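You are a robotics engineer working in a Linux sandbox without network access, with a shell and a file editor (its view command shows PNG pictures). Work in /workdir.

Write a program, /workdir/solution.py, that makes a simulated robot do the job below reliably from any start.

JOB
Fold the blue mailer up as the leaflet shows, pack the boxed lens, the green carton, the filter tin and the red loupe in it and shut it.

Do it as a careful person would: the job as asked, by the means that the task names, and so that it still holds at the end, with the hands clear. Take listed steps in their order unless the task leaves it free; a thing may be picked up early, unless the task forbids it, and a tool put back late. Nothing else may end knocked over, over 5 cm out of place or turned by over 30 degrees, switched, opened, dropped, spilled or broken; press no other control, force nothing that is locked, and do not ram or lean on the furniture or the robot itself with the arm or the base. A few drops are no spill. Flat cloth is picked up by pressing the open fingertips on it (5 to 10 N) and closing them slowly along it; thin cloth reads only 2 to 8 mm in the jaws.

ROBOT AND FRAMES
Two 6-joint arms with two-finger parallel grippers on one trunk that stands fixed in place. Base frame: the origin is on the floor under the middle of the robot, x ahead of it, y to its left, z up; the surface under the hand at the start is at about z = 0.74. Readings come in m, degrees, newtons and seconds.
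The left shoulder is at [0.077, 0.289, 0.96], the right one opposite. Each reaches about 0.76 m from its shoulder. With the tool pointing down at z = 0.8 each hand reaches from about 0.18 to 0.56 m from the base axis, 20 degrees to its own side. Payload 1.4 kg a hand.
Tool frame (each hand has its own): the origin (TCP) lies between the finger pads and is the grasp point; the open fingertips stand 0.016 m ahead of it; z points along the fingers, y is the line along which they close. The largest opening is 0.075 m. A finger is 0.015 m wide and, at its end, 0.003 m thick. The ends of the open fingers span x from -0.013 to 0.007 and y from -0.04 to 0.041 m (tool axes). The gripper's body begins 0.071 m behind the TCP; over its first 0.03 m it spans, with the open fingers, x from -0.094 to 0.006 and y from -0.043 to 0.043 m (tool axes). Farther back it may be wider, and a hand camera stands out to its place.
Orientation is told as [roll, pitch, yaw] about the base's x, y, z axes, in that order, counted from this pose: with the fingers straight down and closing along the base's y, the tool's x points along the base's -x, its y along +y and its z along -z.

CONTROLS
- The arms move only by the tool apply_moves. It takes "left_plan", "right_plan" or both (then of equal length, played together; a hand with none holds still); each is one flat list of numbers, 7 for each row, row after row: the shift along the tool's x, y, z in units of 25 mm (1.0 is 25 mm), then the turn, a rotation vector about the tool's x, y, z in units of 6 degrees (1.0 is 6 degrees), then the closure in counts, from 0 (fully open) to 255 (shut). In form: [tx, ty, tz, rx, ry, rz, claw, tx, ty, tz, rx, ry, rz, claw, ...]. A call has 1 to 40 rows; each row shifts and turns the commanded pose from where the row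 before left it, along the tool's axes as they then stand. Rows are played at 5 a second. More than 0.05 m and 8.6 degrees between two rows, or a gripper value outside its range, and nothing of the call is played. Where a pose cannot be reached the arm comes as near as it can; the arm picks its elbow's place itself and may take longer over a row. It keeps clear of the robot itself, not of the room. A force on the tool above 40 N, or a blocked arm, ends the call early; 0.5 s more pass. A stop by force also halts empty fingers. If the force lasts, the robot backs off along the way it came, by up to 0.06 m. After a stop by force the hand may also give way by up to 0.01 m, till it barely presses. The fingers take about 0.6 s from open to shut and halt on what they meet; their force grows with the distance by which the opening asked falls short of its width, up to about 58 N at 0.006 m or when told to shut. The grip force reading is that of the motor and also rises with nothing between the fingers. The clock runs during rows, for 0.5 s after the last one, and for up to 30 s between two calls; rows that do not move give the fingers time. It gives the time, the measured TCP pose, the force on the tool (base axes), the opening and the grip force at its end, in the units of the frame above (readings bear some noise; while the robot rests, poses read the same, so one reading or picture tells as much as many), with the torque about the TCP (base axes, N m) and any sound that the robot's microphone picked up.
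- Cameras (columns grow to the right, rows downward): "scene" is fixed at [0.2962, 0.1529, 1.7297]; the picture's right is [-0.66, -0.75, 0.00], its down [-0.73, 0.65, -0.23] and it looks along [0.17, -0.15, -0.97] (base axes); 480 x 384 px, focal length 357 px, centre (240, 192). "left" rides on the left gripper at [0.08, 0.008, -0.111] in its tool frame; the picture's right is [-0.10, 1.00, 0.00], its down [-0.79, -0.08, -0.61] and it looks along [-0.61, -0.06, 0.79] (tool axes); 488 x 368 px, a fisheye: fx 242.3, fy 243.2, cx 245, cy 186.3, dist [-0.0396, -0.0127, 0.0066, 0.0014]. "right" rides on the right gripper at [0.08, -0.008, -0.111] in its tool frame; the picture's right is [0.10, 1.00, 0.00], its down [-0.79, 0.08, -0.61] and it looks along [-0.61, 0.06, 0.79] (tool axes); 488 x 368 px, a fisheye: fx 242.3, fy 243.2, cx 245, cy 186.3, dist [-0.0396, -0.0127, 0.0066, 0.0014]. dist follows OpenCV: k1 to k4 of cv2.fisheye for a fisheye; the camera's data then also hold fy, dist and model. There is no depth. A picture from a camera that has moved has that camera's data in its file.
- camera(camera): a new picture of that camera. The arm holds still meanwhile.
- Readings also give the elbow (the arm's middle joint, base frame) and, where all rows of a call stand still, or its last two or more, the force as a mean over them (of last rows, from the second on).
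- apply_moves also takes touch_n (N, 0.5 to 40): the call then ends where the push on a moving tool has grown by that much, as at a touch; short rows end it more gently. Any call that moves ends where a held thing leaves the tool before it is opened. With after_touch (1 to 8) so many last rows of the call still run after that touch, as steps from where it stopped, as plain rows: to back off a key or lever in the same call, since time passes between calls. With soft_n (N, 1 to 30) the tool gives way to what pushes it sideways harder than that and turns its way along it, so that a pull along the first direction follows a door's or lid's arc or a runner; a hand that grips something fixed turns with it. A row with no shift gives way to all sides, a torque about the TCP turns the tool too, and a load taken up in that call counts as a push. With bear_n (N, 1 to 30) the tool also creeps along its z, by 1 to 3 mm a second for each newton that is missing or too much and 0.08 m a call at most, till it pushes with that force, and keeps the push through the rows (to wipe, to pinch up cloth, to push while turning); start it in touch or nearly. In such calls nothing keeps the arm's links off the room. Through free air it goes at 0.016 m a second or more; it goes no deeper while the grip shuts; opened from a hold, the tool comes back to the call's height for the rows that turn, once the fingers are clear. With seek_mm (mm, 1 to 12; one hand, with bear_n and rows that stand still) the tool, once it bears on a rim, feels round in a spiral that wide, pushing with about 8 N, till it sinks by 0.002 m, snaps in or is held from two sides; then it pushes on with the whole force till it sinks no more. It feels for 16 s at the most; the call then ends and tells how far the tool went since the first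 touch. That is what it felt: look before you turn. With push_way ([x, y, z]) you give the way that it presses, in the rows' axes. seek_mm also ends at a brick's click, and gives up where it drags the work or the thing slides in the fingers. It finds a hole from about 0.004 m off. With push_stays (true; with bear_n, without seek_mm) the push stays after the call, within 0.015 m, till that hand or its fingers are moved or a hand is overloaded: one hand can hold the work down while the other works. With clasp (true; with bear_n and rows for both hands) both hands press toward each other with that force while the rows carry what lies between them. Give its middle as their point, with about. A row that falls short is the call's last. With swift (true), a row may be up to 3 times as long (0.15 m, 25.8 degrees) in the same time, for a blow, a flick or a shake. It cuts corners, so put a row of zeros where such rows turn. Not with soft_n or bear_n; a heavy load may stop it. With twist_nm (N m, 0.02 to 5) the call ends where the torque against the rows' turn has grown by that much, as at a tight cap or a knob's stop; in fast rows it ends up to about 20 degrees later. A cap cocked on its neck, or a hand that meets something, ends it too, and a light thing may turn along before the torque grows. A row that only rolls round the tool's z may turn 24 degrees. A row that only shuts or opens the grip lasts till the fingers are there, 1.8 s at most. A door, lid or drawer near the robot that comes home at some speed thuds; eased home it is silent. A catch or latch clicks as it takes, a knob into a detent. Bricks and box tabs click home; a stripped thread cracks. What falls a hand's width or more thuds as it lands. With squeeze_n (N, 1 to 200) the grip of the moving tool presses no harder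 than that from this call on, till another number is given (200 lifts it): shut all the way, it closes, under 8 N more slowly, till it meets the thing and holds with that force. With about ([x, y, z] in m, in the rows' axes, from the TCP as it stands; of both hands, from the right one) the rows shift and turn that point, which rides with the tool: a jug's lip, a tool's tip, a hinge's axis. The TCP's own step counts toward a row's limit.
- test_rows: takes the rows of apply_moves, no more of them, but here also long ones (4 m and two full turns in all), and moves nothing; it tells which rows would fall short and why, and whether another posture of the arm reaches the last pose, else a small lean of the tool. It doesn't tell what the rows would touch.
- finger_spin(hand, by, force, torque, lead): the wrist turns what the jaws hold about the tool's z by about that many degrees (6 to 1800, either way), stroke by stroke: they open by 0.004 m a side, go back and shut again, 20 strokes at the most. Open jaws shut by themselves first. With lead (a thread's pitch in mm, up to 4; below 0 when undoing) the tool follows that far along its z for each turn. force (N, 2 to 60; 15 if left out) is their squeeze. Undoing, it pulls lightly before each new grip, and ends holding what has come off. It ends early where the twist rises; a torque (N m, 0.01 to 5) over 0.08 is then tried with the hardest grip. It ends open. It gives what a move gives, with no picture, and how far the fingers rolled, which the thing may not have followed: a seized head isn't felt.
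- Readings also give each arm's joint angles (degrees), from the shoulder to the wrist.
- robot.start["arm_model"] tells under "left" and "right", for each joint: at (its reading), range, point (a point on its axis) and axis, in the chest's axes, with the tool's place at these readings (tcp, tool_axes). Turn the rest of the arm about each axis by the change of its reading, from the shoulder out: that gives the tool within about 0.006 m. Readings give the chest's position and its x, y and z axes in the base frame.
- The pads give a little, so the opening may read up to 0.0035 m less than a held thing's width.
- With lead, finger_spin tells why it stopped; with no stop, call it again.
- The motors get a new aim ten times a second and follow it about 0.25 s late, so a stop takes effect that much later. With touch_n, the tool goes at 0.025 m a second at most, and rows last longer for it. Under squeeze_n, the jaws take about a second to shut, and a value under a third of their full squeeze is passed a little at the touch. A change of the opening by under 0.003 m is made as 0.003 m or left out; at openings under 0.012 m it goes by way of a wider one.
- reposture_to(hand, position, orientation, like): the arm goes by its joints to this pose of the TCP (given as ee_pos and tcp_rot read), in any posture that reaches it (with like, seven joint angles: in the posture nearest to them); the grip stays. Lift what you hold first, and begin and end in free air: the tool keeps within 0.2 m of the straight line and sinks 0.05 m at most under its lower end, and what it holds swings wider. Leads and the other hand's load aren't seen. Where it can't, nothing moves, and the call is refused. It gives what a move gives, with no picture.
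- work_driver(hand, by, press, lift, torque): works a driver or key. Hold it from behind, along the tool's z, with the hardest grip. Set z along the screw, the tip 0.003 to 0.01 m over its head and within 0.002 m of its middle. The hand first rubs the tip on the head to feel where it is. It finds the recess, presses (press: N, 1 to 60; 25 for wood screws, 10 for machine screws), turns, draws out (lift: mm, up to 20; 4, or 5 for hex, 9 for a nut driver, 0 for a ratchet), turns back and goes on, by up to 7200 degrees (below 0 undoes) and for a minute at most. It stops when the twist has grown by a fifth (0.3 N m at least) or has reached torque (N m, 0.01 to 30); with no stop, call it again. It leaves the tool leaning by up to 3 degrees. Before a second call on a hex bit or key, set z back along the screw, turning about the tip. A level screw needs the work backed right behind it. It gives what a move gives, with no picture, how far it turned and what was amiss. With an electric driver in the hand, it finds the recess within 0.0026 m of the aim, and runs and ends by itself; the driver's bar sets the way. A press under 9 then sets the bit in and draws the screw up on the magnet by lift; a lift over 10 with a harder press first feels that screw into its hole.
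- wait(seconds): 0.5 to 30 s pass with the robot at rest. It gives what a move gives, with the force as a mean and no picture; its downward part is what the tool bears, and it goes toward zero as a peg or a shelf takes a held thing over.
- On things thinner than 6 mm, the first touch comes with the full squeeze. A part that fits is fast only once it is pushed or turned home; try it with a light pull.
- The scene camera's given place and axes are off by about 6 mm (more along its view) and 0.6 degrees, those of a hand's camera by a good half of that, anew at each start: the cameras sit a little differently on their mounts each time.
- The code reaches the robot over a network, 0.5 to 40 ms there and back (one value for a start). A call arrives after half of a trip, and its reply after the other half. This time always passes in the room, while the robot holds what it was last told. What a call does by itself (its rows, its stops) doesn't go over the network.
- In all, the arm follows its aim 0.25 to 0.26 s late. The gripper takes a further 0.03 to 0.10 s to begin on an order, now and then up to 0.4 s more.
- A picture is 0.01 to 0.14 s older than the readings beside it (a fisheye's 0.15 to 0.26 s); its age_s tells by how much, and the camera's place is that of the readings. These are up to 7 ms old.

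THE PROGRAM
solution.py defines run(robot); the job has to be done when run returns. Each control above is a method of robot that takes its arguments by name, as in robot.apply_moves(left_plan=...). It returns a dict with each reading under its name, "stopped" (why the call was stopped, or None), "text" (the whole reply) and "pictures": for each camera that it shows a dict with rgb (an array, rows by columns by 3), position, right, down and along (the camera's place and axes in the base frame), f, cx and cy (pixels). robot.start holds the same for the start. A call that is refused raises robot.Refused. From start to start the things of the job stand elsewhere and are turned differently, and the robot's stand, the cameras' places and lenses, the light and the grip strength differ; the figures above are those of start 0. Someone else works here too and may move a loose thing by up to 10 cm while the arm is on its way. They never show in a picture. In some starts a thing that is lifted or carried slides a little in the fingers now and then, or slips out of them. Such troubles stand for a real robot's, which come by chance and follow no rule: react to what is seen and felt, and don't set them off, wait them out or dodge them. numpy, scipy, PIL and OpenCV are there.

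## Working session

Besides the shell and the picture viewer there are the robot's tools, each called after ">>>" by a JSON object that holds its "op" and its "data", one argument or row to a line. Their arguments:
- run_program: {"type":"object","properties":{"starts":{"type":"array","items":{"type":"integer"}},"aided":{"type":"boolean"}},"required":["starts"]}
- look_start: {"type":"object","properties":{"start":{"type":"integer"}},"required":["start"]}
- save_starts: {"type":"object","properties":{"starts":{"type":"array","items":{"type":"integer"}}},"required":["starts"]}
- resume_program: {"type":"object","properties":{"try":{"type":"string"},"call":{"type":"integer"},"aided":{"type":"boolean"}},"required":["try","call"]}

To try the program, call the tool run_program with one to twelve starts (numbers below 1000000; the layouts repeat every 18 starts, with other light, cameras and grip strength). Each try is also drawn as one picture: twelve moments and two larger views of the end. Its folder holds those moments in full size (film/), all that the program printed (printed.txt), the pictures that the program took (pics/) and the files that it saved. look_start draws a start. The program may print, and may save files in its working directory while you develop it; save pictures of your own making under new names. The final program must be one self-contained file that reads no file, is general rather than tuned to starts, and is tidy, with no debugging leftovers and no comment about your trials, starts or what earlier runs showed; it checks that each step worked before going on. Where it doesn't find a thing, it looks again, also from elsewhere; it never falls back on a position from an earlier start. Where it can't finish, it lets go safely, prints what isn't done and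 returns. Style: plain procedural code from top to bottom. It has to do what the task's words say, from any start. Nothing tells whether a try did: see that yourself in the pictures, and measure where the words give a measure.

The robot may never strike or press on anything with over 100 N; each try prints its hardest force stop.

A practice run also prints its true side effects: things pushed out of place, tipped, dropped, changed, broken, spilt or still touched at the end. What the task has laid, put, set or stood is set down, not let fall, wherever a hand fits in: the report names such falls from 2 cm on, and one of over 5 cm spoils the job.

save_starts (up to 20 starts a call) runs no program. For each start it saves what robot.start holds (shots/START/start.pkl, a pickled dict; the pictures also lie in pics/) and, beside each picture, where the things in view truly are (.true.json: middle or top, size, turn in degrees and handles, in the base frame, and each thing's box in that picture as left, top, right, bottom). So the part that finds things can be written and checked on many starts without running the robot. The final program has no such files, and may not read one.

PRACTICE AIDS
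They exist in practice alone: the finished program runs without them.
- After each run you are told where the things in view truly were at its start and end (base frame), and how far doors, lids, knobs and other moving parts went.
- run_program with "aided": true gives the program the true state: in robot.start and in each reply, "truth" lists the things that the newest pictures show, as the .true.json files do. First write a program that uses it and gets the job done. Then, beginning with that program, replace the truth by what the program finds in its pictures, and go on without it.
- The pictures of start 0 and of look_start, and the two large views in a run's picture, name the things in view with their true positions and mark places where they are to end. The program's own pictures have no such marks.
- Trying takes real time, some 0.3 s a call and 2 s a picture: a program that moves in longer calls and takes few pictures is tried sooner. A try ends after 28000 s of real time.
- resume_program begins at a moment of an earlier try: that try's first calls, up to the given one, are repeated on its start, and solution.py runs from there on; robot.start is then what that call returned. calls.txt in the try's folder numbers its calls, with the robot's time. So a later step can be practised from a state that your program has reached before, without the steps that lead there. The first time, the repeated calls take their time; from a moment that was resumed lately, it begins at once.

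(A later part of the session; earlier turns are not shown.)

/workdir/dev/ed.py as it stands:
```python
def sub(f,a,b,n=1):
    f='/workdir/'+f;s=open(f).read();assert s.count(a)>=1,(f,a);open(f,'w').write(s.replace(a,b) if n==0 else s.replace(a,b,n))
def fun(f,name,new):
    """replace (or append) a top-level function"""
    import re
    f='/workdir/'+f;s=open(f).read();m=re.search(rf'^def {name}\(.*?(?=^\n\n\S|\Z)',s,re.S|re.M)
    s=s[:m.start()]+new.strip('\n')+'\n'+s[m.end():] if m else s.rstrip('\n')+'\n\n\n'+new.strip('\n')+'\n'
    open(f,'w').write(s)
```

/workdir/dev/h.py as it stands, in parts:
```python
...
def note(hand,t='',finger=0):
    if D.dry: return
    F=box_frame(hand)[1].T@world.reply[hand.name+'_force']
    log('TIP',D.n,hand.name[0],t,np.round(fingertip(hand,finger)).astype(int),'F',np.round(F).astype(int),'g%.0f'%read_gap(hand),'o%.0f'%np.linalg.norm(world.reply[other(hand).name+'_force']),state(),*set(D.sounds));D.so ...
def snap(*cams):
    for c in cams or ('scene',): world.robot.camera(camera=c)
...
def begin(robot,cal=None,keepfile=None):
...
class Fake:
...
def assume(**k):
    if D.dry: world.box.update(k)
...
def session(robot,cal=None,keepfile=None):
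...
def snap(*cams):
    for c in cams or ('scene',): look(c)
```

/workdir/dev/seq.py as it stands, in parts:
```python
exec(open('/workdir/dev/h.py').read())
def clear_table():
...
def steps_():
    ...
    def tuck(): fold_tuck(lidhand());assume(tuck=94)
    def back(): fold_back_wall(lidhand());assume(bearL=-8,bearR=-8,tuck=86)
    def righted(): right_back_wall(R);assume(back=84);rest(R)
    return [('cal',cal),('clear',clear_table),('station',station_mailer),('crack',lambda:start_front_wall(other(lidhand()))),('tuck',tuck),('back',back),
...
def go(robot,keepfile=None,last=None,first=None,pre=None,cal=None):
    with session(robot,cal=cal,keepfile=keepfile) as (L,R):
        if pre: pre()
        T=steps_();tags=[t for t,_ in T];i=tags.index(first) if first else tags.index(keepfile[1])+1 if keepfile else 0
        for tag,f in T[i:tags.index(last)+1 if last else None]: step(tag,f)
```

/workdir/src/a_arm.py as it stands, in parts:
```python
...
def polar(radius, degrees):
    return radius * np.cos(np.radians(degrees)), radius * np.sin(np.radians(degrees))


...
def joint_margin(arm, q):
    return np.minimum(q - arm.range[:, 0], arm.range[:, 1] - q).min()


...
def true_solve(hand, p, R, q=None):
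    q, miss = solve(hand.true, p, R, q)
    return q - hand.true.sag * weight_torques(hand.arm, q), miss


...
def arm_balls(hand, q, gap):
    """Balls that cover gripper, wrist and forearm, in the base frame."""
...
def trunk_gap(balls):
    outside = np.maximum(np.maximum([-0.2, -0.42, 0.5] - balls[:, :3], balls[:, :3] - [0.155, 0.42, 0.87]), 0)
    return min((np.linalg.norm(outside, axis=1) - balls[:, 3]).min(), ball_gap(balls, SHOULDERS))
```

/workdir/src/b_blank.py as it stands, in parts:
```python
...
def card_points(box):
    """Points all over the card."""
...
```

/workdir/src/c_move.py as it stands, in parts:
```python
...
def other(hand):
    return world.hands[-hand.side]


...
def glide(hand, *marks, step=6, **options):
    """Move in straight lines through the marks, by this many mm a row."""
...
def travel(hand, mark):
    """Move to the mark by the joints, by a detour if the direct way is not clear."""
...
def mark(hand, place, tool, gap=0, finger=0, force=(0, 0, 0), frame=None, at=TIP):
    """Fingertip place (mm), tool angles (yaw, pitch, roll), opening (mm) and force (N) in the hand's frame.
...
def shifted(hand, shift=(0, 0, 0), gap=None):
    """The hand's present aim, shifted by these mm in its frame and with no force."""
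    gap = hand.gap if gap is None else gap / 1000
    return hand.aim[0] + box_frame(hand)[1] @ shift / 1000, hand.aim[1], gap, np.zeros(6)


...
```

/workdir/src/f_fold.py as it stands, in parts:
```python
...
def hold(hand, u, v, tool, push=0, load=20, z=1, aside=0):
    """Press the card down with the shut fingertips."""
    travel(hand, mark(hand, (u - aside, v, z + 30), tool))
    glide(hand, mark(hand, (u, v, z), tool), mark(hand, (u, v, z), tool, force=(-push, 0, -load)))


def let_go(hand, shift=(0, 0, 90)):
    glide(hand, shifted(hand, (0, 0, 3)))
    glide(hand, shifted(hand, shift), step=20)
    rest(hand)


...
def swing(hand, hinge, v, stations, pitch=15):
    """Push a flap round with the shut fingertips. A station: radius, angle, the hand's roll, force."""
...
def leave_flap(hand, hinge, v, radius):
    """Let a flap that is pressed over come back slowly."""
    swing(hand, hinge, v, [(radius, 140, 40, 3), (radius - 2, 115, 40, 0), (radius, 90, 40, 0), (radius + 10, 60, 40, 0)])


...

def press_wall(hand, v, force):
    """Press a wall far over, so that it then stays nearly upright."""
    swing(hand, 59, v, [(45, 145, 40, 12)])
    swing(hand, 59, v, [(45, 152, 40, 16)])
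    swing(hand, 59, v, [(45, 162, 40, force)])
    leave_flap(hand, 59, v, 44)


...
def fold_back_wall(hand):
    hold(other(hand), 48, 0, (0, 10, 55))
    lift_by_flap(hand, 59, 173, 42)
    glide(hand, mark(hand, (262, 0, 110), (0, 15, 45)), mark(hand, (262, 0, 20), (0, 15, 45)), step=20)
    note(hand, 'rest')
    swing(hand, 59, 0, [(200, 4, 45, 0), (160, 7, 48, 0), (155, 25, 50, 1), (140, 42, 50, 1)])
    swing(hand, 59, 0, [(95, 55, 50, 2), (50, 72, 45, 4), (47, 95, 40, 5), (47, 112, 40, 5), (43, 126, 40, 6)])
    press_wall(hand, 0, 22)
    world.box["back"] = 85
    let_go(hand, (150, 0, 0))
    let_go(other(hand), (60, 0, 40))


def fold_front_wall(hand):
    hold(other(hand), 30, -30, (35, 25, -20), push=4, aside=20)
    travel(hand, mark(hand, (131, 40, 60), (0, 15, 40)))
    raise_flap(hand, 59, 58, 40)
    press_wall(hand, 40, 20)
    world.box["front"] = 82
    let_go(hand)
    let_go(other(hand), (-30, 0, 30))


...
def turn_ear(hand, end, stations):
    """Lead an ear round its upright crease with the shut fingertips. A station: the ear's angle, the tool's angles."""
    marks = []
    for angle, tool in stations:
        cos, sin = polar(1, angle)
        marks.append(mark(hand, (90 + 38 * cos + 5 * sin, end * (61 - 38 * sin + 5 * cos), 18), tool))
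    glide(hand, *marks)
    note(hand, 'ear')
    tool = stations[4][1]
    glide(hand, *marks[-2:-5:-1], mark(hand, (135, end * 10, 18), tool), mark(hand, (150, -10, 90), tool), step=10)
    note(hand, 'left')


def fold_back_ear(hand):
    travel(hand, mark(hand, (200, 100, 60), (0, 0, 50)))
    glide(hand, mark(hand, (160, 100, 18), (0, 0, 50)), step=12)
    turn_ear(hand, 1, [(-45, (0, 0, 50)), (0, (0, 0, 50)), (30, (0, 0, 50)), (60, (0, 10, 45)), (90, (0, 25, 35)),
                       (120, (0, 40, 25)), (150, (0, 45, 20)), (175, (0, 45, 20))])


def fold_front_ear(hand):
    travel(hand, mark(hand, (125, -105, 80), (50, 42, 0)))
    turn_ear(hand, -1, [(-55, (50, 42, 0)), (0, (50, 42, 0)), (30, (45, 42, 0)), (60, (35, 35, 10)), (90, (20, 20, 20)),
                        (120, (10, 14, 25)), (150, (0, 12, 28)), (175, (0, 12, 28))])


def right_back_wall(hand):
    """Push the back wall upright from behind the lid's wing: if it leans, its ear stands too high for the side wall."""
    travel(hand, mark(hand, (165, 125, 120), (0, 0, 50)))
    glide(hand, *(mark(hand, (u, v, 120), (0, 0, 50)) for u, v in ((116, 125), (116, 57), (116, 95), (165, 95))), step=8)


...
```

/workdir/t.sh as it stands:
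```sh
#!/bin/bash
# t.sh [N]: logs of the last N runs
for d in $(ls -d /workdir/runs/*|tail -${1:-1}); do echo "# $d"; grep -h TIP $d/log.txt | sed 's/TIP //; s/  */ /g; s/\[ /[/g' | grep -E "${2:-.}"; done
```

>>> {"op": "resume_program", "data": {
  "try": "085_start0",
  "call": 280,
  "aided": true
}}

```text
start 0: the program ran to its end; ended at 658 s after 9 calls; force stops 0; side effects: none; picture: runs/087_start0/film.png
truly, at the start (base frame, m): blue mailer middle [0.554, -0.024, 0.741], turned 78.0 degrees; boxed lens middle [0.384, 0.222, 0.753], turned -65.0 degrees; blue mailer inside top [0.55, -0.023, 0.743], turned 78.0 degrees; green carton middle [0.519, 0.338, 0.751], turned 26.0 degrees; filter tin middle [0.403, -0.342, 0.75], turned 164.0 degrees; red loupe middle [0.544, -0.312, 0.754], turned -17.0 degrees; blue mailer right lid wing middle [0.402, 0.113, 0.741], turned to 0.0 degrees (shut 90.0, open 0.0); blue mailer tuck flap middle [0.302, 0.028, 0.741], turned to -0.0 degrees (shut 90.0, open 0.0); blue mailer lid middle [0.383, 0.011, 0.741], turned to -0.0 degrees (shut 90.0, open 0.0); blue mailer right back ear middle [0.492, 0.107, 0.741], turned to 0.0 degrees (shut 90.0, open 0.0); blue mailer left lid wing middle [0.361, -0.09, 0.741], turned to 0.0 degrees (shut 90.0, open 0.0); blue mailer back wall middle [0.467, -0.006, 0.741], turned to -0.0 degrees (shut 90.0, open 0.0); blue mailer left back ear middle [0.446, -0.12, 0.741], turned to 0.0 degrees (shut 90.0, open 0.0); blue mailer right outer wall middle [0.578, 0.096, 0.741], turned to -0.0 degrees (shut 90.0, open 0.0); blue mailer right wall top middle [0.585, 0.128, 0.741], turned to 0.0 degrees (shut 90.0, open 0.0); blue mailer right inner wall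 middle [0.591, 0.159, 0.741], turned to 0.0 degrees (shut 90.0, open 0.0)
truly, at the end (base frame, m): blue mailer middle [0.382, -0.077, 0.742], turned -11.0 degrees; boxed lens middle [0.389, 0.394, 0.753], turned -122.0 degrees; blue mailer inside top [0.383, -0.073, 0.743], turned -11.0 degrees; green carton middle [0.519, 0.338, 0.751], turned 26.0 degrees; filter tin middle [0.373, -0.409, 0.75], turned -66.0 degrees; red loupe middle [0.552, -0.414, 0.754], turned -46.0 degrees; blue mailer front wall middle [0.366, -0.162, 0.75], turned to 18.0 degrees (shut 90.0, open 0.0); blue mailer left front ear middle [0.252, -0.14, 0.75], turned to -0.2 degrees (shut 90.0, open 0.0); blue mailer right front ear middle [0.48, -0.183, 0.75], turned to 0.8 degrees (shut 90.0, open 0.0); blue mailer left lid wing middle [0.298, 0.034, 0.852], turned to 0.1 degrees (shut 90.0, open 0.0); blue mailer left outer wall middle [0.262, -0.055, 0.742], turned to 0.1 degrees (shut 90.0, open 0.0); blue mailer tuck flap middle [0.399, 0.015, 0.915], turned to 87.9 degrees (shut 90.0, open 0.0); blue mailer lid middle [0.399, 0.014, 0.851], turned to -13.5 degrees (shut 90.0, open 0.0); blue mailer left wall top middle [0.23, -0.049, 0.742], turned to -0.6 degrees (shut 90.0, open 0.0); blue mailer left back ear middle [0.287, 0.02, 0.767], turned to -33.1 degrees (shut 90.0, open 0.0); blue mailer left inner wall middle [0.199, -0.043, 0.741], turned to -0.4 degrees (shut 90.0, open 0.0)
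truly, parts that move: blue mailer right lid wing turns from 90 (shut) to 0 (open) degrees: 0 at the start, 0 to 0 on the way, 0 at the end; blue mailer tuck flap turns from 90 (shut) to 0 (open) degrees: -0 at the start, -0 to 87.9 on the way, 87.9 at the end; blue mailer lid turns from 90 (shut) to 0 (open) degrees: -0 at the start, -13.5 to -0 on the way, -13.5 at the end; blue mailer right back ear turns from 90 (shut) to 0 (open) degrees: 0 at the start, -33.5 to 0 on the way, -33.1 at the end; blue mailer left lid wing turns from 90 (shut) to 0 (open) degrees: 0 at the start, 0 to 0.1 on the way, 0.1 at the end; blue mailer back wall turns from 90 (shut) to 0 (open) degrees: -0 at the start, -0 to 81.3 on the way, 79.1 at the end; blue mailer left back ear turns from 90 (shut) to 0 (open) degrees: 0 at the start, -33.1 to 0 on the way, -33.1 at the end; blue mailer right outer wall turns from 90 (shut) to 0 (open) degrees: -0 at the start, -0 to 1.9 on the way, 0.1 at the end
```

```bash
cd /workdir; ./t.sh | cut -c1-150
```

```text
# /workdir/runs/087_start0
263 r start [45 -1 2] F [4 -2 22] g0 o1 front=18 back=81 lid=-12 tuck=94 bearR=-34 X=392 Y=-17 yaw=-9
265 r off [45 2 5] F [0 0 1] g0 o1 back=80 outerR=2 tilt=2
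[-2.369 0.226 3.961]
267 r out [110 -2 41] F [0 0 0] g0 o1 outerR=0 X=382 Y=-77 yaw=-11 tilt=0
270 r rest [363 -53 168] F [1 0 -1] g0 o1 tuck=88 bearL=-33
```

```bash
cd /workdir && python3 - <<'E'
import sys;sys.path.insert(0,'/workdir/dev')
from ed import *
sub('src/f_fold.py','hold(other(hand), 48, 0, (0, 10, 55))','hold(other(hand), 44, 0, (0, 10, 47))')
sub('src/f_fold.py','let_go(other(hand), (60, 0, 40))','let_go(other(hand), (20, 0, 40))')
sub('src/f_fold.py','world.box["back"] = 85','world.box.update(back=82, lid=-18, bearL=-35, bearR=-35)')
sub('src/f_fold.py','world.box["front"] = 82','world.box.update(front=85, fearL=-35, fearR=-35)')
fun('src/f_fold.py','press_wall','''
def press_wall(hand, v, radius):
    """Press a wall far over, so that it then stays nearly upright."""
    swing(hand, 59, v, [(radius, 145, 40, 12), (radius, 152, 40, 16), (radius, 162, 40, 21)])
    leave_flap(hand, 59, v, 44)
''')
sub('src/f_fold.py','press_wall(hand, 40, 20)','press_wall(hand, 40, 45)')
sub('src/f_fold.py','press_wall(hand, 0, 22)','press_wall(hand, 0, 51)')
sub('src/f_fold.py','''    travel(hand, mark(hand, (200, 100, 60), (0, 0, 50)))
    glide(hand, mark(hand, (160, 100, 18), (0, 0, 50)), step=12)
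    turn_ear(hand, 1, [(-45, (0, 0, 50)), (0,''','''    travel(hand, mark(hand, (190, 130, 60), (0, 0, 50)))
    glide(hand, mark(hand, (140, 125, 18), (0, 0, 50)), step=12)
    turn_ear(hand, 1, [(-65, (0, 0, 50)), (-30, (0, 0, 50)), (0,''')
sub('src/f_fold.py','''(125, -105, 80), (50, 42, 0)))
    turn_ear(hand, -1, [(-55, (50, 42, 0)), (0,''','''(110, -120, 80), (50, 42, 0)))
    turn_ear(hand, -1, [(-68, (50, 42, 0)), (-35, (50, 42, 0)), (0,''')
sub('src/f_fold.py','tool = stations[4][1]','tool = stations[-4][1]')
sub('src/f_fold.py','''    travel(hand, mark(hand, (165, 125, 120), (0, 0, 50)))
    glide(hand, *(mark(hand, (u, v, 120), (0, 0, 50)) for u, v in ((116, 125), (116, 57), (116, 95), (165, 95))), step=8)''',
'''    travel(hand, mark(hand, (165, 145, 105), (0, 0, 50)))
    glide(hand, *(mark(hand, (u, v, z), (0, 0, 50)) for u, v, z in ((116, 145, 105), (116, 90, 120), (116, 40, 120))), step=8)
    note(hand, 'righted')
    glide(hand, *(mark(hand, (u, 100, 120), (0, 0, 50)) for u in (116, 165)), step=8)''')
sub('dev/seq.py',"assume(bearL=-8,bearR=-8,tuck=86)","assume(tuck=86)")
sub('dev/seq.py',"assume(back=84)","assume(back=84,lid=0)")
E
cat > solution.py <<'E'
exec(open('/workdir/dev/seq.py').read())
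def run(robot):
    go(robot,('084','tuck'),last='lockR')
if __name__=='__main__': run(Fake(0))
E
cd /tmp && python3 /workdir/solution.py | cut -c1-200
```

```text
TIP FAIL Trouble a pose is out of the right arm's reach | travel:178 < right_back_wall:200 < righted:30 < step:131 |  l:[ 40. -59.  20.] F[-0.1, 0.7, 0.4] q[ 35.  27. 130.  -3.  57. -47.]  r:[365. -88
  near ('back', 'l', 'tuck') (-3, array([216,   0,  26]))
  near ('back', 'l', 'lid') (-6, array([86,  0, 51]))
  near ('front', 'r', 'cmdother') (-1, array([40, 40, 42]))
  near ('front', 'r', 'other') (14, array([16, 40, 15]))
  near ('turn', 'l', 'front') (-2, array([-62, -28,  28]))
  near ('turn', 'l', 'wingL') (-16, array([ -2, -75,  32]))
  near ('turn', 'l', 'lid') (-6, array([ 27, -76,  28]))
  near ('earsL', 'r', 'front') (-7, array([ 40, -59,  20]))
  near ('earsL', 'l', 'bearL') (-3, array([116,  88,  18]))
  near ('earsL', 'l', 'trunk') (-2, array([ 110, -120,   80]))
  near ('earsL', 'l', 'fearL') (-7, array([123, -76,  18]))
  near ('earsL', 'l', 'front') (-2, array([ 53, -53,  18]))
  near ('earsR', 'l', 'front') (-6, array([ 40, -59,  20]))
  near ('earsR', 'r', 'bearR') (-4, array([111,  91,  18]))
  near ('earsR', 'r', 'trunk') (-3, array([ 110, -120,   80]))
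  near ('earsR', 'r', 'fearR') (-6, array([123, -76,  18]))
  near ('earsR', 'r', 'front') (-3, array([ 53, -53,  18]))
```

```bash
cd /workdir && cat > /tmp/e.py <<'E'
exec(open('/workdir/dev/h.py').read())
L,R=begin(Fake(0),keepfile=('085','turn'))
world.box.update(x=.39,y=0,yaw=-90,back=80,lid=-18,bearR=-35,fearR=-38)
for x in (.385,.42):
  world.box['x']=x
  for pl,tools in [((104,-104,80),[(50,42,0),(60,42,0),(70,42,0),(60,30,0),(70,30,10),(80,35,0)]),((165,145,105),[(0,0,50),(0,15,50),(0,30,45),(20,20,40),(0,20,35)]),((116,145,105),[(0,0,50),(0,15,50),(0,30,45),(20,20,40),(0,20,35)])]:
    for t in tools:
        m=mark(R,pl,t);q,e=true_solve(R,*m[:2]);B=arm_balls(R,q,0)
        print(x,pl,t,round(e*1e3),round(trunk_gap(B)*1e3),round(joint_margin(R.arm,q)),round((cKDTree(card_points(world.box)).query(B[:,:3])[0]-B[:,3]).min()*1e3))
E
cd /tmp; python3 e.py
```

```text
0.385 (104, -104, 80) (50, 42, 0) 0 8 20 36
0.385 (104, -104, 80) (60, 42, 0) 0 29 21 36
0.385 (104, -104, 80) (70, 42, 0) 0 53 24 36
0.385 (104, -104, 80) (60, 30, 0) 0 41 33 36
0.385 (104, -104, 80) (70, 30, 10) 0 72 41 36
0.385 (104, -104, 80) (80, 35, 0) 0 80 33 36
0.385 (165, 145, 105) (0, 0, 50) 0 148 6 51
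0.385 (165, 145, 105) (0, 15, 50) 0 149 39 51
0.385 (165, 145, 105) (0, 30, 45) 0 148 50 48
0.385 (165, 145, 105) (20, 20, 40) 0 148 28 49
0.385 (165, 145, 105) (0, 20, 35) 0 148 55 47
0.385 (116, 145, 105) (0, 0, 50) 0 148 16 34
0.385 (116, 145, 105) (0, 15, 50) 0 148 41 25
0.385 (116, 145, 105) (0, 30, 45) 0 148 54 13
0.385 (116, 145, 105) (20, 20, 40) 0 148 34 28
0.385 (116, 145, 105) (0, 20, 35) 0 148 58 20
0.42 (104, -104, 80) (50, 42, 0) 0 43 26 36
0.42 (104, -104, 80) (60, 42, 0) 0 65 28 36
0.42 (104, -104, 80) (70, 42, 0) 0 87 31 36
0.42 (104, -104, 80) (60, 30, 0) 0 74 40 36
0.42 (104, -104, 80) (70, 30, 10) 0 106 49 36
0.42 (104, -104, 80) (80, 35, 0) 0 112 41 36
0.42 (165, 145, 105) (0, 0, 50) 25 147 0 49
0.42 (165, 145, 105) (0, 15, 50) 0 149 39 51
0.42 (165, 145, 105) (0, 30, 45) 0 149 50 47
0.42 (165, 145, 105) (20, 20, 40) 0 148 11 49
0.42 (165, 145, 105) (0, 20, 35) 0 148 48 47
0.42 (116, 145, 105) (0, 0, 50) 25 147 0 14
0.42 (116, 145, 105) (0, 15, 50) 0 148 41 25
0.42 (116, 145, 105) (0, 30, 45) 0 148 54 13
0.42 (116, 145, 105) (20, 20, 40) 0 148 18 28
0.42 (116, 145, 105) (0, 20, 35) 0 148 51 21
```

```bash
cd /workdir && python3 - <<'E'
import sys;sys.path.insert(0,'/workdir/dev')
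from ed import *
sub('src/f_fold.py','(190, 130, 60), (0, 0, 50)','(190, 130, 60), (0, 10, 50)')
sub('src/f_fold.py','(140, 125, 18), (0, 0, 50)','(140, 125, 18), (0, 10, 50)')
sub('src/f_fold.py','[(-65, (0, 0, 50)), (-30, (0, 0, 50)), (0,','[(-65, (0, 8, 50)), (-30, (0, 4, 50)), (0,')
sub('src/f_fold.py','(110, -120, 80), (50, 42, 0)','(102, -106, 80), (62, 40, 0)')
sub('src/f_fold.py','[(-68, (50, 42, 0)), (-35, (50, 42, 0)),','[(-68, (62, 40, 0)), (-35, (56, 42, 0)),')
sub('src/f_fold.py','(165, 145, 105), (0, 0, 50)','(165, 145, 105), (0, 10, 50)')
sub('src/f_fold.py','mark(hand, (u, v, z), (0, 0, 50)) for u, v, z in ((116, 145','mark(hand, (u, v, z), (0, 10, 50)) for u, v, z in ((116, 145')
sub('src/f_fold.py','(u, 100, 120), (0, 0, 50)','(u, 100, 120), (0, 10, 50)')
E
cd /tmp && python3 /workdir/solution.py | cut -c1-200 | grep -E "FAIL|trunk|joint|right"
```

```text
  near ('righted', 'r', 'wingR') (-5, array([116, 104, 116]))
```

>>> {"op": "resume_program", "data": {
  "try": "084_start0",
  "call": 261,
  "aided": true
}}

```text
start 0: the program ran to its end; ended at 896 s after 114 calls; force stops 1, the hardest at 45 N; side effects: mailer front is still touched; mailer left front ear is still touched; mailer right side is still touched; mailer right inner is still touched; mailer right roll is still touched; picture: runs/088_start0/film.png
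truly, at the start (base frame, m): blue mailer middle [0.554, -0.024, 0.741], turned 78.0 degrees; boxed lens middle [0.384, 0.222, 0.753], turned -65.0 degrees; blue mailer inside top [0.55, -0.023, 0.743], turned 78.0 degrees; green carton middle [0.519, 0.338, 0.751], turned 26.0 degrees; filter tin middle [0.403, -0.342, 0.75], turned 164.0 degrees; red loupe middle [0.544, -0.312, 0.754], turned -17.0 degrees; blue mailer right lid wing middle [0.402, 0.113, 0.741], turned to 0.0 degrees (shut 90.0, open 0.0); blue mailer tuck flap middle [0.302, 0.028, 0.741], turned to -0.0 degrees (shut 90.0, open 0.0); blue mailer lid middle [0.383, 0.011, 0.741], turned to -0.0 degrees (shut 90.0, open 0.0); blue mailer right back ear middle [0.492, 0.107, 0.741], turned to 0.0 degrees (shut 90.0, open 0.0); blue mailer left lid wing middle [0.361, -0.09, 0.741], turned to 0.0 degrees (shut 90.0, open 0.0); blue mailer back wall middle [0.467, -0.006, 0.741], turned to -0.0 degrees (shut 90.0, open 0.0); blue mailer left back ear middle [0.446, -0.12, 0.741], turned to 0.0 degrees (shut 90.0, open 0.0); blue mailer right outer wall middle [0.578, 0.096, 0.741], turned to -0.0 degrees (shut 90.0, open 0.0); blue mailer right wall top middle [0.585, 0.128, 0.741], turned to 0.0 degrees (shut 90.0, open 0.0); blue mailer right inner wall middle [0.591, 0.159, 0.741], turned to 0.0 degrees (shut 90.0, open 0.0)
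truly, at the end (base frame, m): blue mailer middle [0.387, 0.002, 0.742], turned -91.0 degrees; boxed lens middle [0.389, 0.394, 0.753], turned -122.0 degrees; blue mailer inside top [0.391, 0.002, 0.743], turned -91.0 degrees; green carton middle [0.519, 0.338, 0.751], turned 26.0 degrees; filter tin middle [0.373, -0.409, 0.75], turned -66.0 degrees; red loupe middle [0.552, -0.414, 0.754], turned -46.0 degrees; blue mailer right outer wall middle [0.385, -0.092, 0.771], turned to 89.9 degrees (shut 90.0, open 0.0); blue mailer right inner wall middle [0.385, -0.082, 0.775], turned to 116.2 degrees (shut 90.0, open 0.0); blue mailer right back ear middle [0.422, -0.089, 0.773], turned to 89.6 degrees (shut 90.0, open 0.0); blue mailer right wall top middle [0.385, -0.089, 0.802], turned to 56.3 degrees (shut 90.0, open 0.0); blue mailer right front ear middle [0.353, -0.088, 0.769], turned to 89.6 degrees (shut 90.0, open 0.0); blue mailer front wall middle [0.328, 0.003, 0.77], turned to 90.6 degrees (shut 90.0, open 0.0); blue mailer left outer wall middle [0.389, 0.124, 0.742], turned to 0.6 degrees (shut 90.0, open 0.0); blue mailer left back ear middle [0.425, 0.091, 0.773], turned to 89.0 degrees (shut 90.0, open 0.0); blue mailer back wall middle [0.45, 0.001, 0.771], turned to 81.8 degrees (shut 90.0, open 0.0); blue mailer right lid wing middle [0.469, -0.103, 0.855], turned to 1.5 degrees (shut 90.0, open 0.0)
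truly, parts that move: blue mailer right lid wing turns from 90 (shut) to 0 (open) degrees: 0 at the start, 0 to 10.4 on the way, 1.5 at the end; blue mailer tuck flap turns from 90 (shut) to 0 (open) degrees: -0 at the start, -0 to 93.9 on the way, 90.2 at the end; blue mailer lid turns from 90 (shut) to 0 (open) degrees: -0 at the start, -29.6 to 11.3 on the way, -0.6 at the end; blue mailer right back ear turns from 90 (shut) to 0 (open) degrees: 0 at the start, -31.9 to 164.9 on the way, 89.6 at the end; blue mailer left lid wing turns from 90 (shut) to 0 (open) degrees: 0 at the start, 0 to 0.1 on the way, 0.1 at the end; blue mailer back wall turns from 90 (shut) to 0 (open) degrees: -0 at the start, -0 to 149 on the way, 81.8 at the end; blue mailer left back ear turns from 90 (shut) to 0 (open) degrees: 0 at the start, -31.9 to 172 on the way, 89 at the end; blue mailer right outer wall turns from 90 (shut) to 0 (open) degrees: -0 at the start, -0 to 90.6 on the way, 89.9 at the end
```

```bash
cd /workdir; ./t.sh | cut -c1-150
```

```text
# /workdir/runs/088_start0
268 l lifted [183 -1 124] F [3 -2 -1] g2 o26 front=18 back=32 lid=11 tuck=76 X=392 Y=-17 yaw=-9
271 l rest [270 -1 14] F [0 0 0] g0 o25 back=9 lid=0 tuck=84
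272 l (140, 42) [174 4 89] F [2 1 0] g0 o25 back=34 lid=11
273 l (43, 126) [26 4 44] F [2 -1 4] g0 o23 back=131 lid=-3 tuck=87
274 l (51, 162) [11 2 29] F [9 -2 26] g0 o24 back=149 lid=-30 tuck=90 bearR=-32 bearL=-32
275 l (54, 60) [95 1 41] F [0 1 0] g0 o24 back=76 lid=-12 bearR=-22 bearL=-22
== keep back call 282 back=73 bearR=-20 X=388 Y=-37 yaw=-11
287 r (43, 135) [28 37 32] F [6 -3 6] g0 o27 front=137 back=75 fearR=-4 fearL=-4 bearL=-20
288 r (45, 162) [17 36 16] F [11 -3 25] g0 o27 front=161 fearR=-75 fearL=-75
289 r (54, 60) [85 39 46] F [-1 2 -1] g0 o30 front=85 fearR=-38 fearL=-38
== keep front call 296 
300 l carried [54 -72 24] F [0 -1 0] g2 o1 front=88 bearL=-17 X=386 Y=0 yaw=-91
== keep turn call 303 front=85
307 r front [42 -61 15] F [3 -1 14] g2 o1 front=90 bearR=-18 X=383
310 l ear [65 46 4] F [1 -4 2] g0 o13 back=72 bearL=172
311 l left [160 -7 83] F [0 0 -1] g0 o14 bearL=89
314 l ear [63 -38 13] F [1 2 0] g0 o14 fearL=162
315 l left [159 -9 83] F [0 -1 0] g0 o14 fearL=82
== keep earsL call 320 front=85
324 l front [49 -57 12] F [0 -1 13] g2 o1 front=90 fearL=68 X=386 Y=2
327 r ear [54 48 13] F [1 -1 1] g0 o14 back=65 bearR=165
328 r left [150 -13 88] F [0 0 0] g0 o14 bearR=84
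331 r ear [57 -40 18] F [1 2 1] g0 o15 fearR=171
332 r left [149 -10 88] F [-1 0 0] g0 o14 fearR=89
== keep earsR call 334 
336 r righted [118 49 123] F [2 3 1] g0 o15 front=92 back=92 lid=-1 wingR=10 tilt=2
== keep righted call 339 front=90 back=77 wingR=2 tilt=0
340 l front [47 -60 12] F [4 -1 22] g2 o1 
344 r 1.5 [209 -36 31] F [10 1 4] g58 o21 topR=15 innerR=16
345 r crack [168 -37 41] F [1 -1 -1] g57 o21 outerR=20 topR=20 innerR=23 fearL=67
348 l front [48 -57 13] F [-1 0 13] g2 o0 outerR=5 topR=8 innerR=10
350 r low [229 -11 3] F [0 0 2] g0 o14 
351 r under [202 -13 2] F [1 1 0] g0 o13 
352 r (106, 12) [197 -10 23] F [2 1 0] g0 o14 outerR=11 topR=11 innerR=13
353 r (96, 22) [182 -6 41] F [1 0 0] g0 o14 outerR=14 topR=17 innerR=20
354 r (82, 34) [161 -4 50] F [2 2 -1] g0 o14 outerR=29 innerR=18
355 r (73, 48) [137 -5 65] F [2 -1 0] g10 o13 outerR=54 topR=14 innerR=15
356 r (71, 66) [114 -5 77] F [1 0 0] g35 o14 outerR=72 topR=12
357 r (71, 80) [97 -8 80] F [2 0 0] g55 o14 bearR=88 outerR=85 innerR=14
358 r (71, 88) [88 -5 81] F [2 1 1] g55 o15 bearR=91 outerR=90 topR=14
== keep sideR call 359 
360 r (92, 73) [79 -8 78] F [4 1 1] g55 o14 fearR=94 bearR=92 topR=28 innerR=23
361 r (89, 73) [73 -10 76] F [3 0 2] g55 o13 fearR=95 topR=37
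362 r (83, 69) [69 -9 68] F [2 1 4] g52 o14 bearR=97 topR=57 fearL=65
363 r (78, 61) [68 -8 57] F [2 -2 8] g45 o14 fearR=92 innerR=53
364 r (75, 65) [66 2 62] F [0 0 1] g42 o15 fearR=89 bearR=88 outerR=85 innerR=46
365 r (60, 63) [54 4 62] F [2 -2 3] g46 o14 bearR=96 outerR=90 topR=53 innerR=42
366 r (56, 48) [53 10 44] F [1 -1 4] g43 o15 innerR=69
367 r (58, 38) [56 11 35] F [0 -1 5] g39 o15 bearR=94 topR=48 innerR=87
368 r (63, 29) [62 13 30] F [1 -4 12] g34 o12 topR=44 innerR=99
369 r (69, 22) [68 13 28] F [2 -8 16] g29 o13 bearR=91 topR=41 innerR=108
370 r (76, 18) [73 14 28] F [3 -9 18] g24 o13 topR=43 innerR=112
371 r (15, 18, 3) [96 13 27] F [1 -11 16] g20 o17 back=79 bearR=89 topR=46 innerR=114
372 r (15, 0, 3) [96 14 25] F [2 -7 13] g8 o17 topR=55 innerR=124
373 r (13, 0, 22) [100 14 22] F [4 -13 36] g8 o13 back=81 topR=57 innerR=122
374 r (13, 7, 22) [99 17 14] F [2 -5 23] g9 o17 topR=59 innerR=120
FAIL Trouble the right arm was stopped: stopped in row 2 (right hand): the force on the tool passed its limit at 45 N (the readings are from after the
```

```bash
cd /workdir && python3 - <<'E'
import sys;sys.path.insert(0,'/workdir/dev')
from ed import *
fun('src/f_fold.py','press_wall','''
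def press_wall(hand, v, *stations):
    """Press down on a wall that leans in. The force is so steep that it also keeps the mailer from sliding."""
    marks = []
    for angle, load in stations:
        u, z = polar(46, angle)
        marks.append(mark(hand, (59 + u, v, z + 1.5), (0, 15, 38), force=(-0.25 * load, 0, -load)))
    glide(hand, *marks)
    note(hand, stations[-1])
''')
sub('src/f_fold.py','''    press_wall(hand, 0, 51)
    world.box.update(back=82, lid=-18, bearL=-35, bearR=-35)
    let_go(hand, (150, 0, 0))
    let_go(other(hand), (20, 0, 40))
''','''    press_wall(hand, 0, (140, 8), (143, 14))
    world.box["back"] = 142
    let_go(other(hand), (100, 0, 25))
    press_wall(hand, 0, (155, 20), (165, 24))
    leave_flap(hand, 59, 0, 44)
    world.box.update(back=85, bearL=-35, bearR=-35)
    let_go(hand, (150, 0, 0))
''')
sub('src/f_fold.py','''    press_wall(hand, 40, 45)
''','''    press_wall(hand, 40, (145, 12), (155, 20), (165, 24))
    leave_flap(hand, 59, 40, 44)
''')
sub('src/f_fold.py','hold(other(hand), 44, 0, (0, 10, 47))','hold(other(hand), 44, 0, (0, 10, 52), load=18)')
sub('src/f_fold.py','((116, 145, 105), (116, 90, 120), (116, 40, 120))','((116, 145, 105), (116, 90, 120), (116, 48, 120))')
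E
cat > solution.py <<'E'
exec(open('/workdir/dev/seq.py').read())
def run(robot):
    go(robot,('084','tuck'),last='lockR')
if __name__=='__main__': run(Fake(0))
E
cd /tmp && python3 /workdir/solution.py | cut -c1-200 | grep -E "FAIL|trunk|joint|'back', '"
```

```text
  near ('back', 'r', 'front') (4, array([44,  0,  1]))
  near ('back', 'l', 'tuck') (-3, array([216,   0,  26]))
  near ('back', 'r', 'tuck') (-10, array([61,  0,  8]))
```

>>> {"op": "resume_program", "data": {
  "try": "084_start0",
  "call": 261,
  "aided": true
}}

```text
start 0: the program ran to its end; ended at 702 s after 36 calls; force stops 0; side effects: none; picture: runs/089_start0/film.png
truly, at the start (base frame, m): blue mailer middle [0.554, -0.024, 0.741], turned 78.0 degrees; boxed lens middle [0.384, 0.222, 0.753], turned -65.0 degrees; blue mailer inside top [0.55, -0.023, 0.743], turned 78.0 degrees; green carton middle [0.519, 0.338, 0.751], turned 26.0 degrees; filter tin middle [0.403, -0.342, 0.75], turned 164.0 degrees; red loupe middle [0.544, -0.312, 0.754], turned -17.0 degrees; blue mailer right lid wing middle [0.402, 0.113, 0.741], turned to 0.0 degrees (shut 90.0, open 0.0); blue mailer tuck flap middle [0.302, 0.028, 0.741], turned to -0.0 degrees (shut 90.0, open 0.0); blue mailer lid middle [0.383, 0.011, 0.741], turned to -0.0 degrees (shut 90.0, open 0.0); blue mailer right back ear middle [0.492, 0.107, 0.741], turned to 0.0 degrees (shut 90.0, open 0.0); blue mailer left lid wing middle [0.361, -0.09, 0.741], turned to 0.0 degrees (shut 90.0, open 0.0); blue mailer back wall middle [0.467, -0.006, 0.741], turned to -0.0 degrees (shut 90.0, open 0.0); blue mailer left back ear middle [0.446, -0.12, 0.741], turned to 0.0 degrees (shut 90.0, open 0.0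); blue mailer right outer wall middle [0.578, 0.096, 0.741], turned to -0.0 degrees (shut 90.0, open 0.0); blue mailer right wall top middle [0.585, 0.128, 0.741], turned to 0.0 degrees (shut 90.0, open 0.0); blue mailer right inner wall middle [0.591, 0.159, 0.741], turned to 0.0 degrees (shut 90.0, open 0.0)
truly, at the end (base frame, m): blue mailer middle [0.371, -0.118, 0.741], turned -10.0 degrees; boxed lens middle [0.389, 0.394, 0.753], turned -122.0 degrees; blue mailer inside top [0.371, -0.114, 0.743], turned -10.0 degrees; green carton middle [0.519, 0.338, 0.751], turned 26.0 degrees; filter tin middle [0.373, -0.409, 0.75], turned -66.0 degrees; red loupe middle [0.552, -0.414, 0.754], turned -46.0 degrees; blue mailer left front ear middle [0.249, -0.175, 0.768], turned to -38.9 degrees (shut 90.0, open 0.0); blue mailer front wall middle [0.36, -0.178, 0.77], turned to 86.2 degrees (shut 90.0, open 0.0); blue mailer right front ear middle [0.466, -0.214, 0.768], turned to -38.9 degrees (shut 90.0, open 0.0); blue mailer left outer wall middle [0.25, -0.097, 0.742], turned to 0.2 degrees (shut 90.0, open 0.0); blue mailer left wall top middle [0.218, -0.091, 0.742], turned to -0.5 degrees (shut 90.0, open 0.0); blue mailer left inner wall middle [0.187, -0.086, 0.741], turned to -0.4 degrees (shut 90.0, open 0.0); blue mailer tuck flap middle [0.387, -0.029, 0.912], turned to 91.9 degrees (shut 90.0, open 0.0); blue mailer right outer wall middle [0.491, -0.14, 0.741], turned to -0.0 degrees (shut 90.0, open 0.0); blue mailer back wall middle [0.383, -0.051, 0.769], turned to 70.7 degrees (shut 90.0, open 0.0); blue mailer lid middle [0.388, -0.023, 0.851], turned to 0.2 degrees (shut 90.0, open 0.0)
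truly, parts that move: blue mailer right lid wing turns from 90 (shut) to 0 (open) degrees: 0 at the start, 0 to 1 on the way, 1 at the end; blue mailer tuck flap turns from 90 (shut) to 0 (open) degrees: -0 at the start, -0 to 93.9 on the way, 91.9 at the end; blue mailer lid turns from 90 (shut) to 0 (open) degrees: -0 at the start, -14.3 to 11.3 on the way, 0.2 at the end; blue mailer right back ear turns from 90 (shut) to 0 (open) degrees: 0 at the start, -14.4 to 1.3 on the way, -0.7 at the end; blue mailer left lid wing turns from 90 (shut) to 0 (open) degrees: 0 at the start, 0 to 0.1 on the way, 0.1 at the end; blue mailer back wall turns from 90 (shut) to 0 (open) degrees: -0 at the start, -0 to 141.6 on the way, 70.7 at the end; blue mailer left back ear turns from 90 (shut) to 0 (open) degrees: 0 at the start, -14.4 to 0 on the way, -0.7 at the end; blue mailer right outer wall turns from 90 (shut) to 0 (open) degrees: -0 at the start, -0 to 0.7 on the way, -0 at the end
```

```bash
cd /workdir; ./t.sh | cut -c1-150
```

```text
# /workdir/runs/089_start0
268 l lifted [184 -2 125] F [2 -1 -1] g2 o21 front=18 back=32 lid=11 tuck=76 X=392 Y=-17 yaw=-9
271 l rest [270 -2 14] F [0 0 0] g0 o21 back=10 lid=0 tuck=84
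272 l (140, 42) [174 4 89] F [3 1 -1] g0 o21 back=34 lid=11
273 l (43, 126) [25 3 42] F [0 -1 3] g0 o21 back=133 lid=-1 tuck=86
274 l (143, 14) [20 2 35] F [3 -1 16] g0 o19 back=141 lid=-12 tuck=89 bearR=-12 bearL=-12
278 l (165, 24) [30 -15 -1] F [10 -2 25] g0 o1 back=71 lid=0 tuck=92 bearR=-1 bearL=-1 X=371 Y=-118
279 l (54, 60) [95 1 42] F [0 1 0] g0 o1 
== keep back call 283 
288 r (43, 135) [27 36 32] F [5 -3 8] g0 o26 front=137 fearR=-4 fearL=-4
289 r (165, 24) [18 33 13] F [11 -4 28] g0 o27 front=162 fearR=-79 fearL=-79
290 r (54, 60) [85 37 47] F [0 1 0] g0 o26 front=86 fearR=-39 fearL=-39
== keep front call 297 
FAIL Trouble a pose is out of the left arm's reach | travel:178 < turn_mailer:150 < <lambda>:32 < step:131 | l:[463. -149. 159.] F[0.8, 0.7, -0.2] q[-
```

```bash
cd /workdir && cat > solution.py <<'E'
exec(open('/workdir/dev/seq.py').read())
def run(robot):
  with session(robot,keepfile=('084','tuck')) as (L,R):
    real,reply=world.robot,world.reply
    world.robot=SimpleNamespace(apply_moves=lambda **k:dict(reply,stopped=None,text=''))
    world.box=pickle.load(open('/workdir/runs/084_start0/keep_tuck.pkl','rb'))['w']['box']
    hold(R,48,0,(0,10,55));world.robot=real;world.box.update(back=82,lid=-13);snap();note(R,'start')
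    travel(L,mark(L,(-10,170,40),(20,30,0),OPEN)) if 0 else None
    for k in (3,5,5,8,10):
        glide(R, shifted(R, (0, 0, k)));snap('right');snap();note(R,k)
if __name__=='__main__': run(Fake(0))
E
cd /tmp && python3 /workdir/solution.py
```

```text
  near ('', 'r', 'front') (1, array([48,  0,  1]))
```

>>> {"op": "resume_program", "data": {
  "try": "085_start0",
  "call": 280,
  "aided": true
}}

```text
start 0: the program ran to its end; ended at 656 s after 17 calls; force stops 0; side effects: mailer is still touched; picture: runs/090_start0/film.png
truly, at the start (base frame, m): blue mailer middle [0.554, -0.024, 0.741], turned 78.0 degrees; boxed lens middle [0.384, 0.222, 0.753], turned -65.0 degrees; blue mailer inside top [0.55, -0.023, 0.743], turned 78.0 degrees; green carton middle [0.519, 0.338, 0.751], turned 26.0 degrees; filter tin middle [0.403, -0.342, 0.75], turned 164.0 degrees; red loupe middle [0.544, -0.312, 0.754], turned -17.0 degrees; blue mailer right lid wing middle [0.402, 0.113, 0.741], turned to 0.0 degrees (shut 90.0, open 0.0); blue mailer tuck flap middle [0.302, 0.028, 0.741], turned to -0.0 degrees (shut 90.0, open 0.0); blue mailer lid middle [0.383, 0.011, 0.741], turned to -0.0 degrees (shut 90.0, open 0.0); blue mailer right back ear middle [0.492, 0.107, 0.741], turned to 0.0 degrees (shut 90.0, open 0.0); blue mailer left lid wing middle [0.361, -0.09, 0.741], turned to 0.0 degrees (shut 90.0, open 0.0); blue mailer back wall middle [0.467, -0.006, 0.741], turned to -0.0 degrees (shut 90.0, open 0.0); blue mailer left back ear middle [0.446, -0.12, 0.741], turned to 0.0 degrees (shut 90.0, open 0.0); blue mailer right outer wall middle [0.578, 0.096, 0.741], turned to -0.0 degrees (shut 90.0, open 0.0); blue mailer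 right wall top middle [0.585, 0.128, 0.741], turned to 0.0 degrees (shut 90.0, open 0.0); blue mailer right inner wall middle [0.591, 0.159, 0.741], turned to 0.0 degrees (shut 90.0, open 0.0)
truly, at the end (base frame, m): blue mailer middle [0.385, -0.018, 0.776], turned -9.0 degrees; boxed lens middle [0.389, 0.394, 0.753], turned -122.0 degrees; blue mailer inside top [0.386, -0.015, 0.778], turned -9.0 degrees; green carton middle [0.519, 0.338, 0.751], turned 26.0 degrees; filter tin middle [0.373, -0.409, 0.75], turned -66.0 degrees; red loupe middle [0.552, -0.414, 0.754], turned -46.0 degrees; blue mailer front wall middle [0.371, -0.104, 0.771], turned to 18.3 degrees (shut 90.0, open 0.0); blue mailer right front ear middle [0.485, -0.12, 0.755], turned to 1.3 degrees (shut 90.0, open 0.0); blue mailer left front ear middle [0.258, -0.085, 0.787], turned to -0.1 degrees (shut 90.0, open 0.0); blue mailer back wall middle [0.4, 0.043, 0.813], turned to 70.9 degrees (shut 90.0, open 0.0); blue mailer right outer wall middle [0.505, -0.037, 0.759], turned to 1.1 degrees (shut 90.0, open 0.0); blue mailer left outer wall middle [0.265, 0.0, 0.793], turned to -0.3 degrees (shut 90.0, open 0.0); blue mailer right wall top middle [0.537, -0.042, 0.755], turned to 1.1 degrees (shut 90.0, open 0.0); blue mailer left wall top middle [0.234, 0.005, 0.797], turned to -0.0 degrees (shut 90.0, open 0.0); blue mailer right back ear middle [0.511, 0.04, 0.793], turned to -33.5 degrees (shut 90.0, open 0.0); blue mailer left back ear middle [0.293, 0.074, 0.825], turned to -33.5 degrees (shut 90.0, open 0.0)
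truly, parts that move: blue mailer right lid wing turns from 90 (shut) to 0 (open) degrees: 0 at the start, 0 to 0 on the way, 0 at the end; blue mailer tuck flap turns from 90 (shut) to 0 (open) degrees: -0 at the start, -0 to -0 on the way, -0 at the end; blue mailer lid turns from 90 (shut) to 0 (open) degrees: -0 at the start, -12.2 to -0 on the way, -12.2 at the end; blue mailer right back ear turns from 90 (shut) to 0 (open) degrees: 0 at the start, -33.5 to 0 on the way, -33.5 at the end; blue mailer left lid wing turns from 90 (shut) to 0 (open) degrees: 0 at the start, 0 to 0 on the way, 0 at the end; blue mailer back wall turns from 90 (shut) to 0 (open) degrees: -0 at the start, -0 to 81.3 on the way, 70.9 at the end; blue mailer left back ear turns from 90 (shut) to 0 (open) degrees: 0 at the start, -33.5 to 0 on the way, -33.5 at the end; blue mailer right outer wall turns from 90 (shut) to 0 (open) degrees: -0 at the start, -0 to 3 on the way, 1.1 at the end
```

```bash
cd /workdir; ./t.sh | cut -c1-150; python3 - <<'E'
import glob,cv2,numpy as np
d=sorted(glob.glob('/workdir/runs/*'))[-1]
fs=sorted(glob.glob(d+'/pics/*right.png'))
cv2.imwrite('/tmp/v.png',np.hstack([cv2.resize(cv2.imread(f)[90:290,150:310],None,fx=2.2,fy=2.2,interpolation=cv2.INTER_CUBIC) for f in (fs[0],fs[1],fs[2],fs[4])]))
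E
```

```text
# /workdir/runs/090_start0
263 r start [45 -1 2] F [4 -2 22] g0 o1 front=18 back=81 lid=-12 tuck=94 bearR=-34 X=392 Y=-17 yaw=-9
266 r 3 [45 2 6] F [0 1 0] g0 o1 back=80 outerR=2 tilt=3
269 r 5 [46 0 9] F [0 1 -1] g0 o1 back=77 fearR=2 bearL=-34 X=390 tilt=7
272 r 5 [46 -1 12] F [0 0 -1] g0 o1 back=75 tilt=9
275 r 8 [47 -3 20] F [0 1 -1] g0 o1 back=72 X=387 tilt=11
278 r 10 [48 -5 28] F [0 0 -2] g0 o1 X=385
```

View /tmp/v.png

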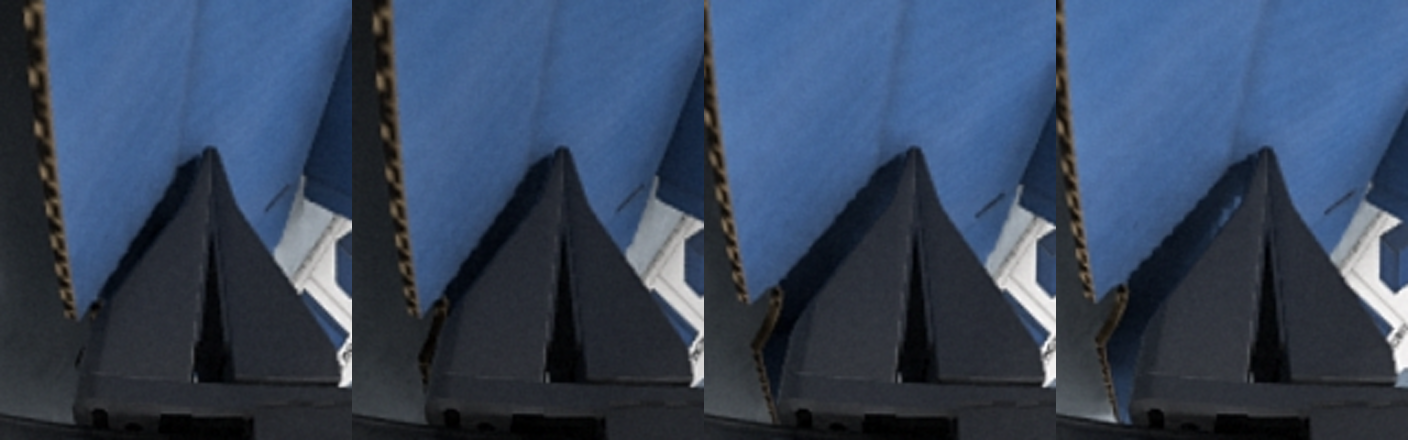

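```bash
cd /workdir && python3 - <<'E'
import sys;sys.path.insert(0,'/workdir/dev')
from ed import *
sub('src/f_fold.py','hold(other(hand), 44, 0, (0, 10, 52), load=18)','hold(other(hand), 28, 0, (0, 2, 52), load=18)')
sub('src/f_fold.py','(0, 15, 38), force=','(0, 5, 38), force=')
sub('src/f_fold.py','let_go(other(hand), (100, 0, 25))','let_go(other(hand), (110, 0, 28))')
E
cat > solution.py <<'E'
exec(open('/workdir/dev/seq.py').read())
def run(robot):
    go(robot,('084','tuck'),last='lockR')
if __name__=='__main__': run(Fake(0))
E
cd /tmp && python3 /workdir/solution.py | cut -c1-200 | grep -E "FAIL|trunk|joint|'back', '|'front', '"
```

```text
  near ('back', 'r', 'front') (4, array([28,  0,  1]))
  near ('back', 'l', 'tuck') (-3, array([216,   0,  26]))
  near ('back', 'r', 'tuck') (-11, array([28,  0,  3]))
  near ('front', 'l', 'wingL') (0, array([ 13, -30,  27]))
  near ('front', 'l', 'tuck') (-4, array([ 30, -30,   1]))
  near ('front', 'r', 'cmdother') (-1, array([40, 40, 42]))
  near ('front', 'r', 'other') (7, array([15, 40, 13]))
```

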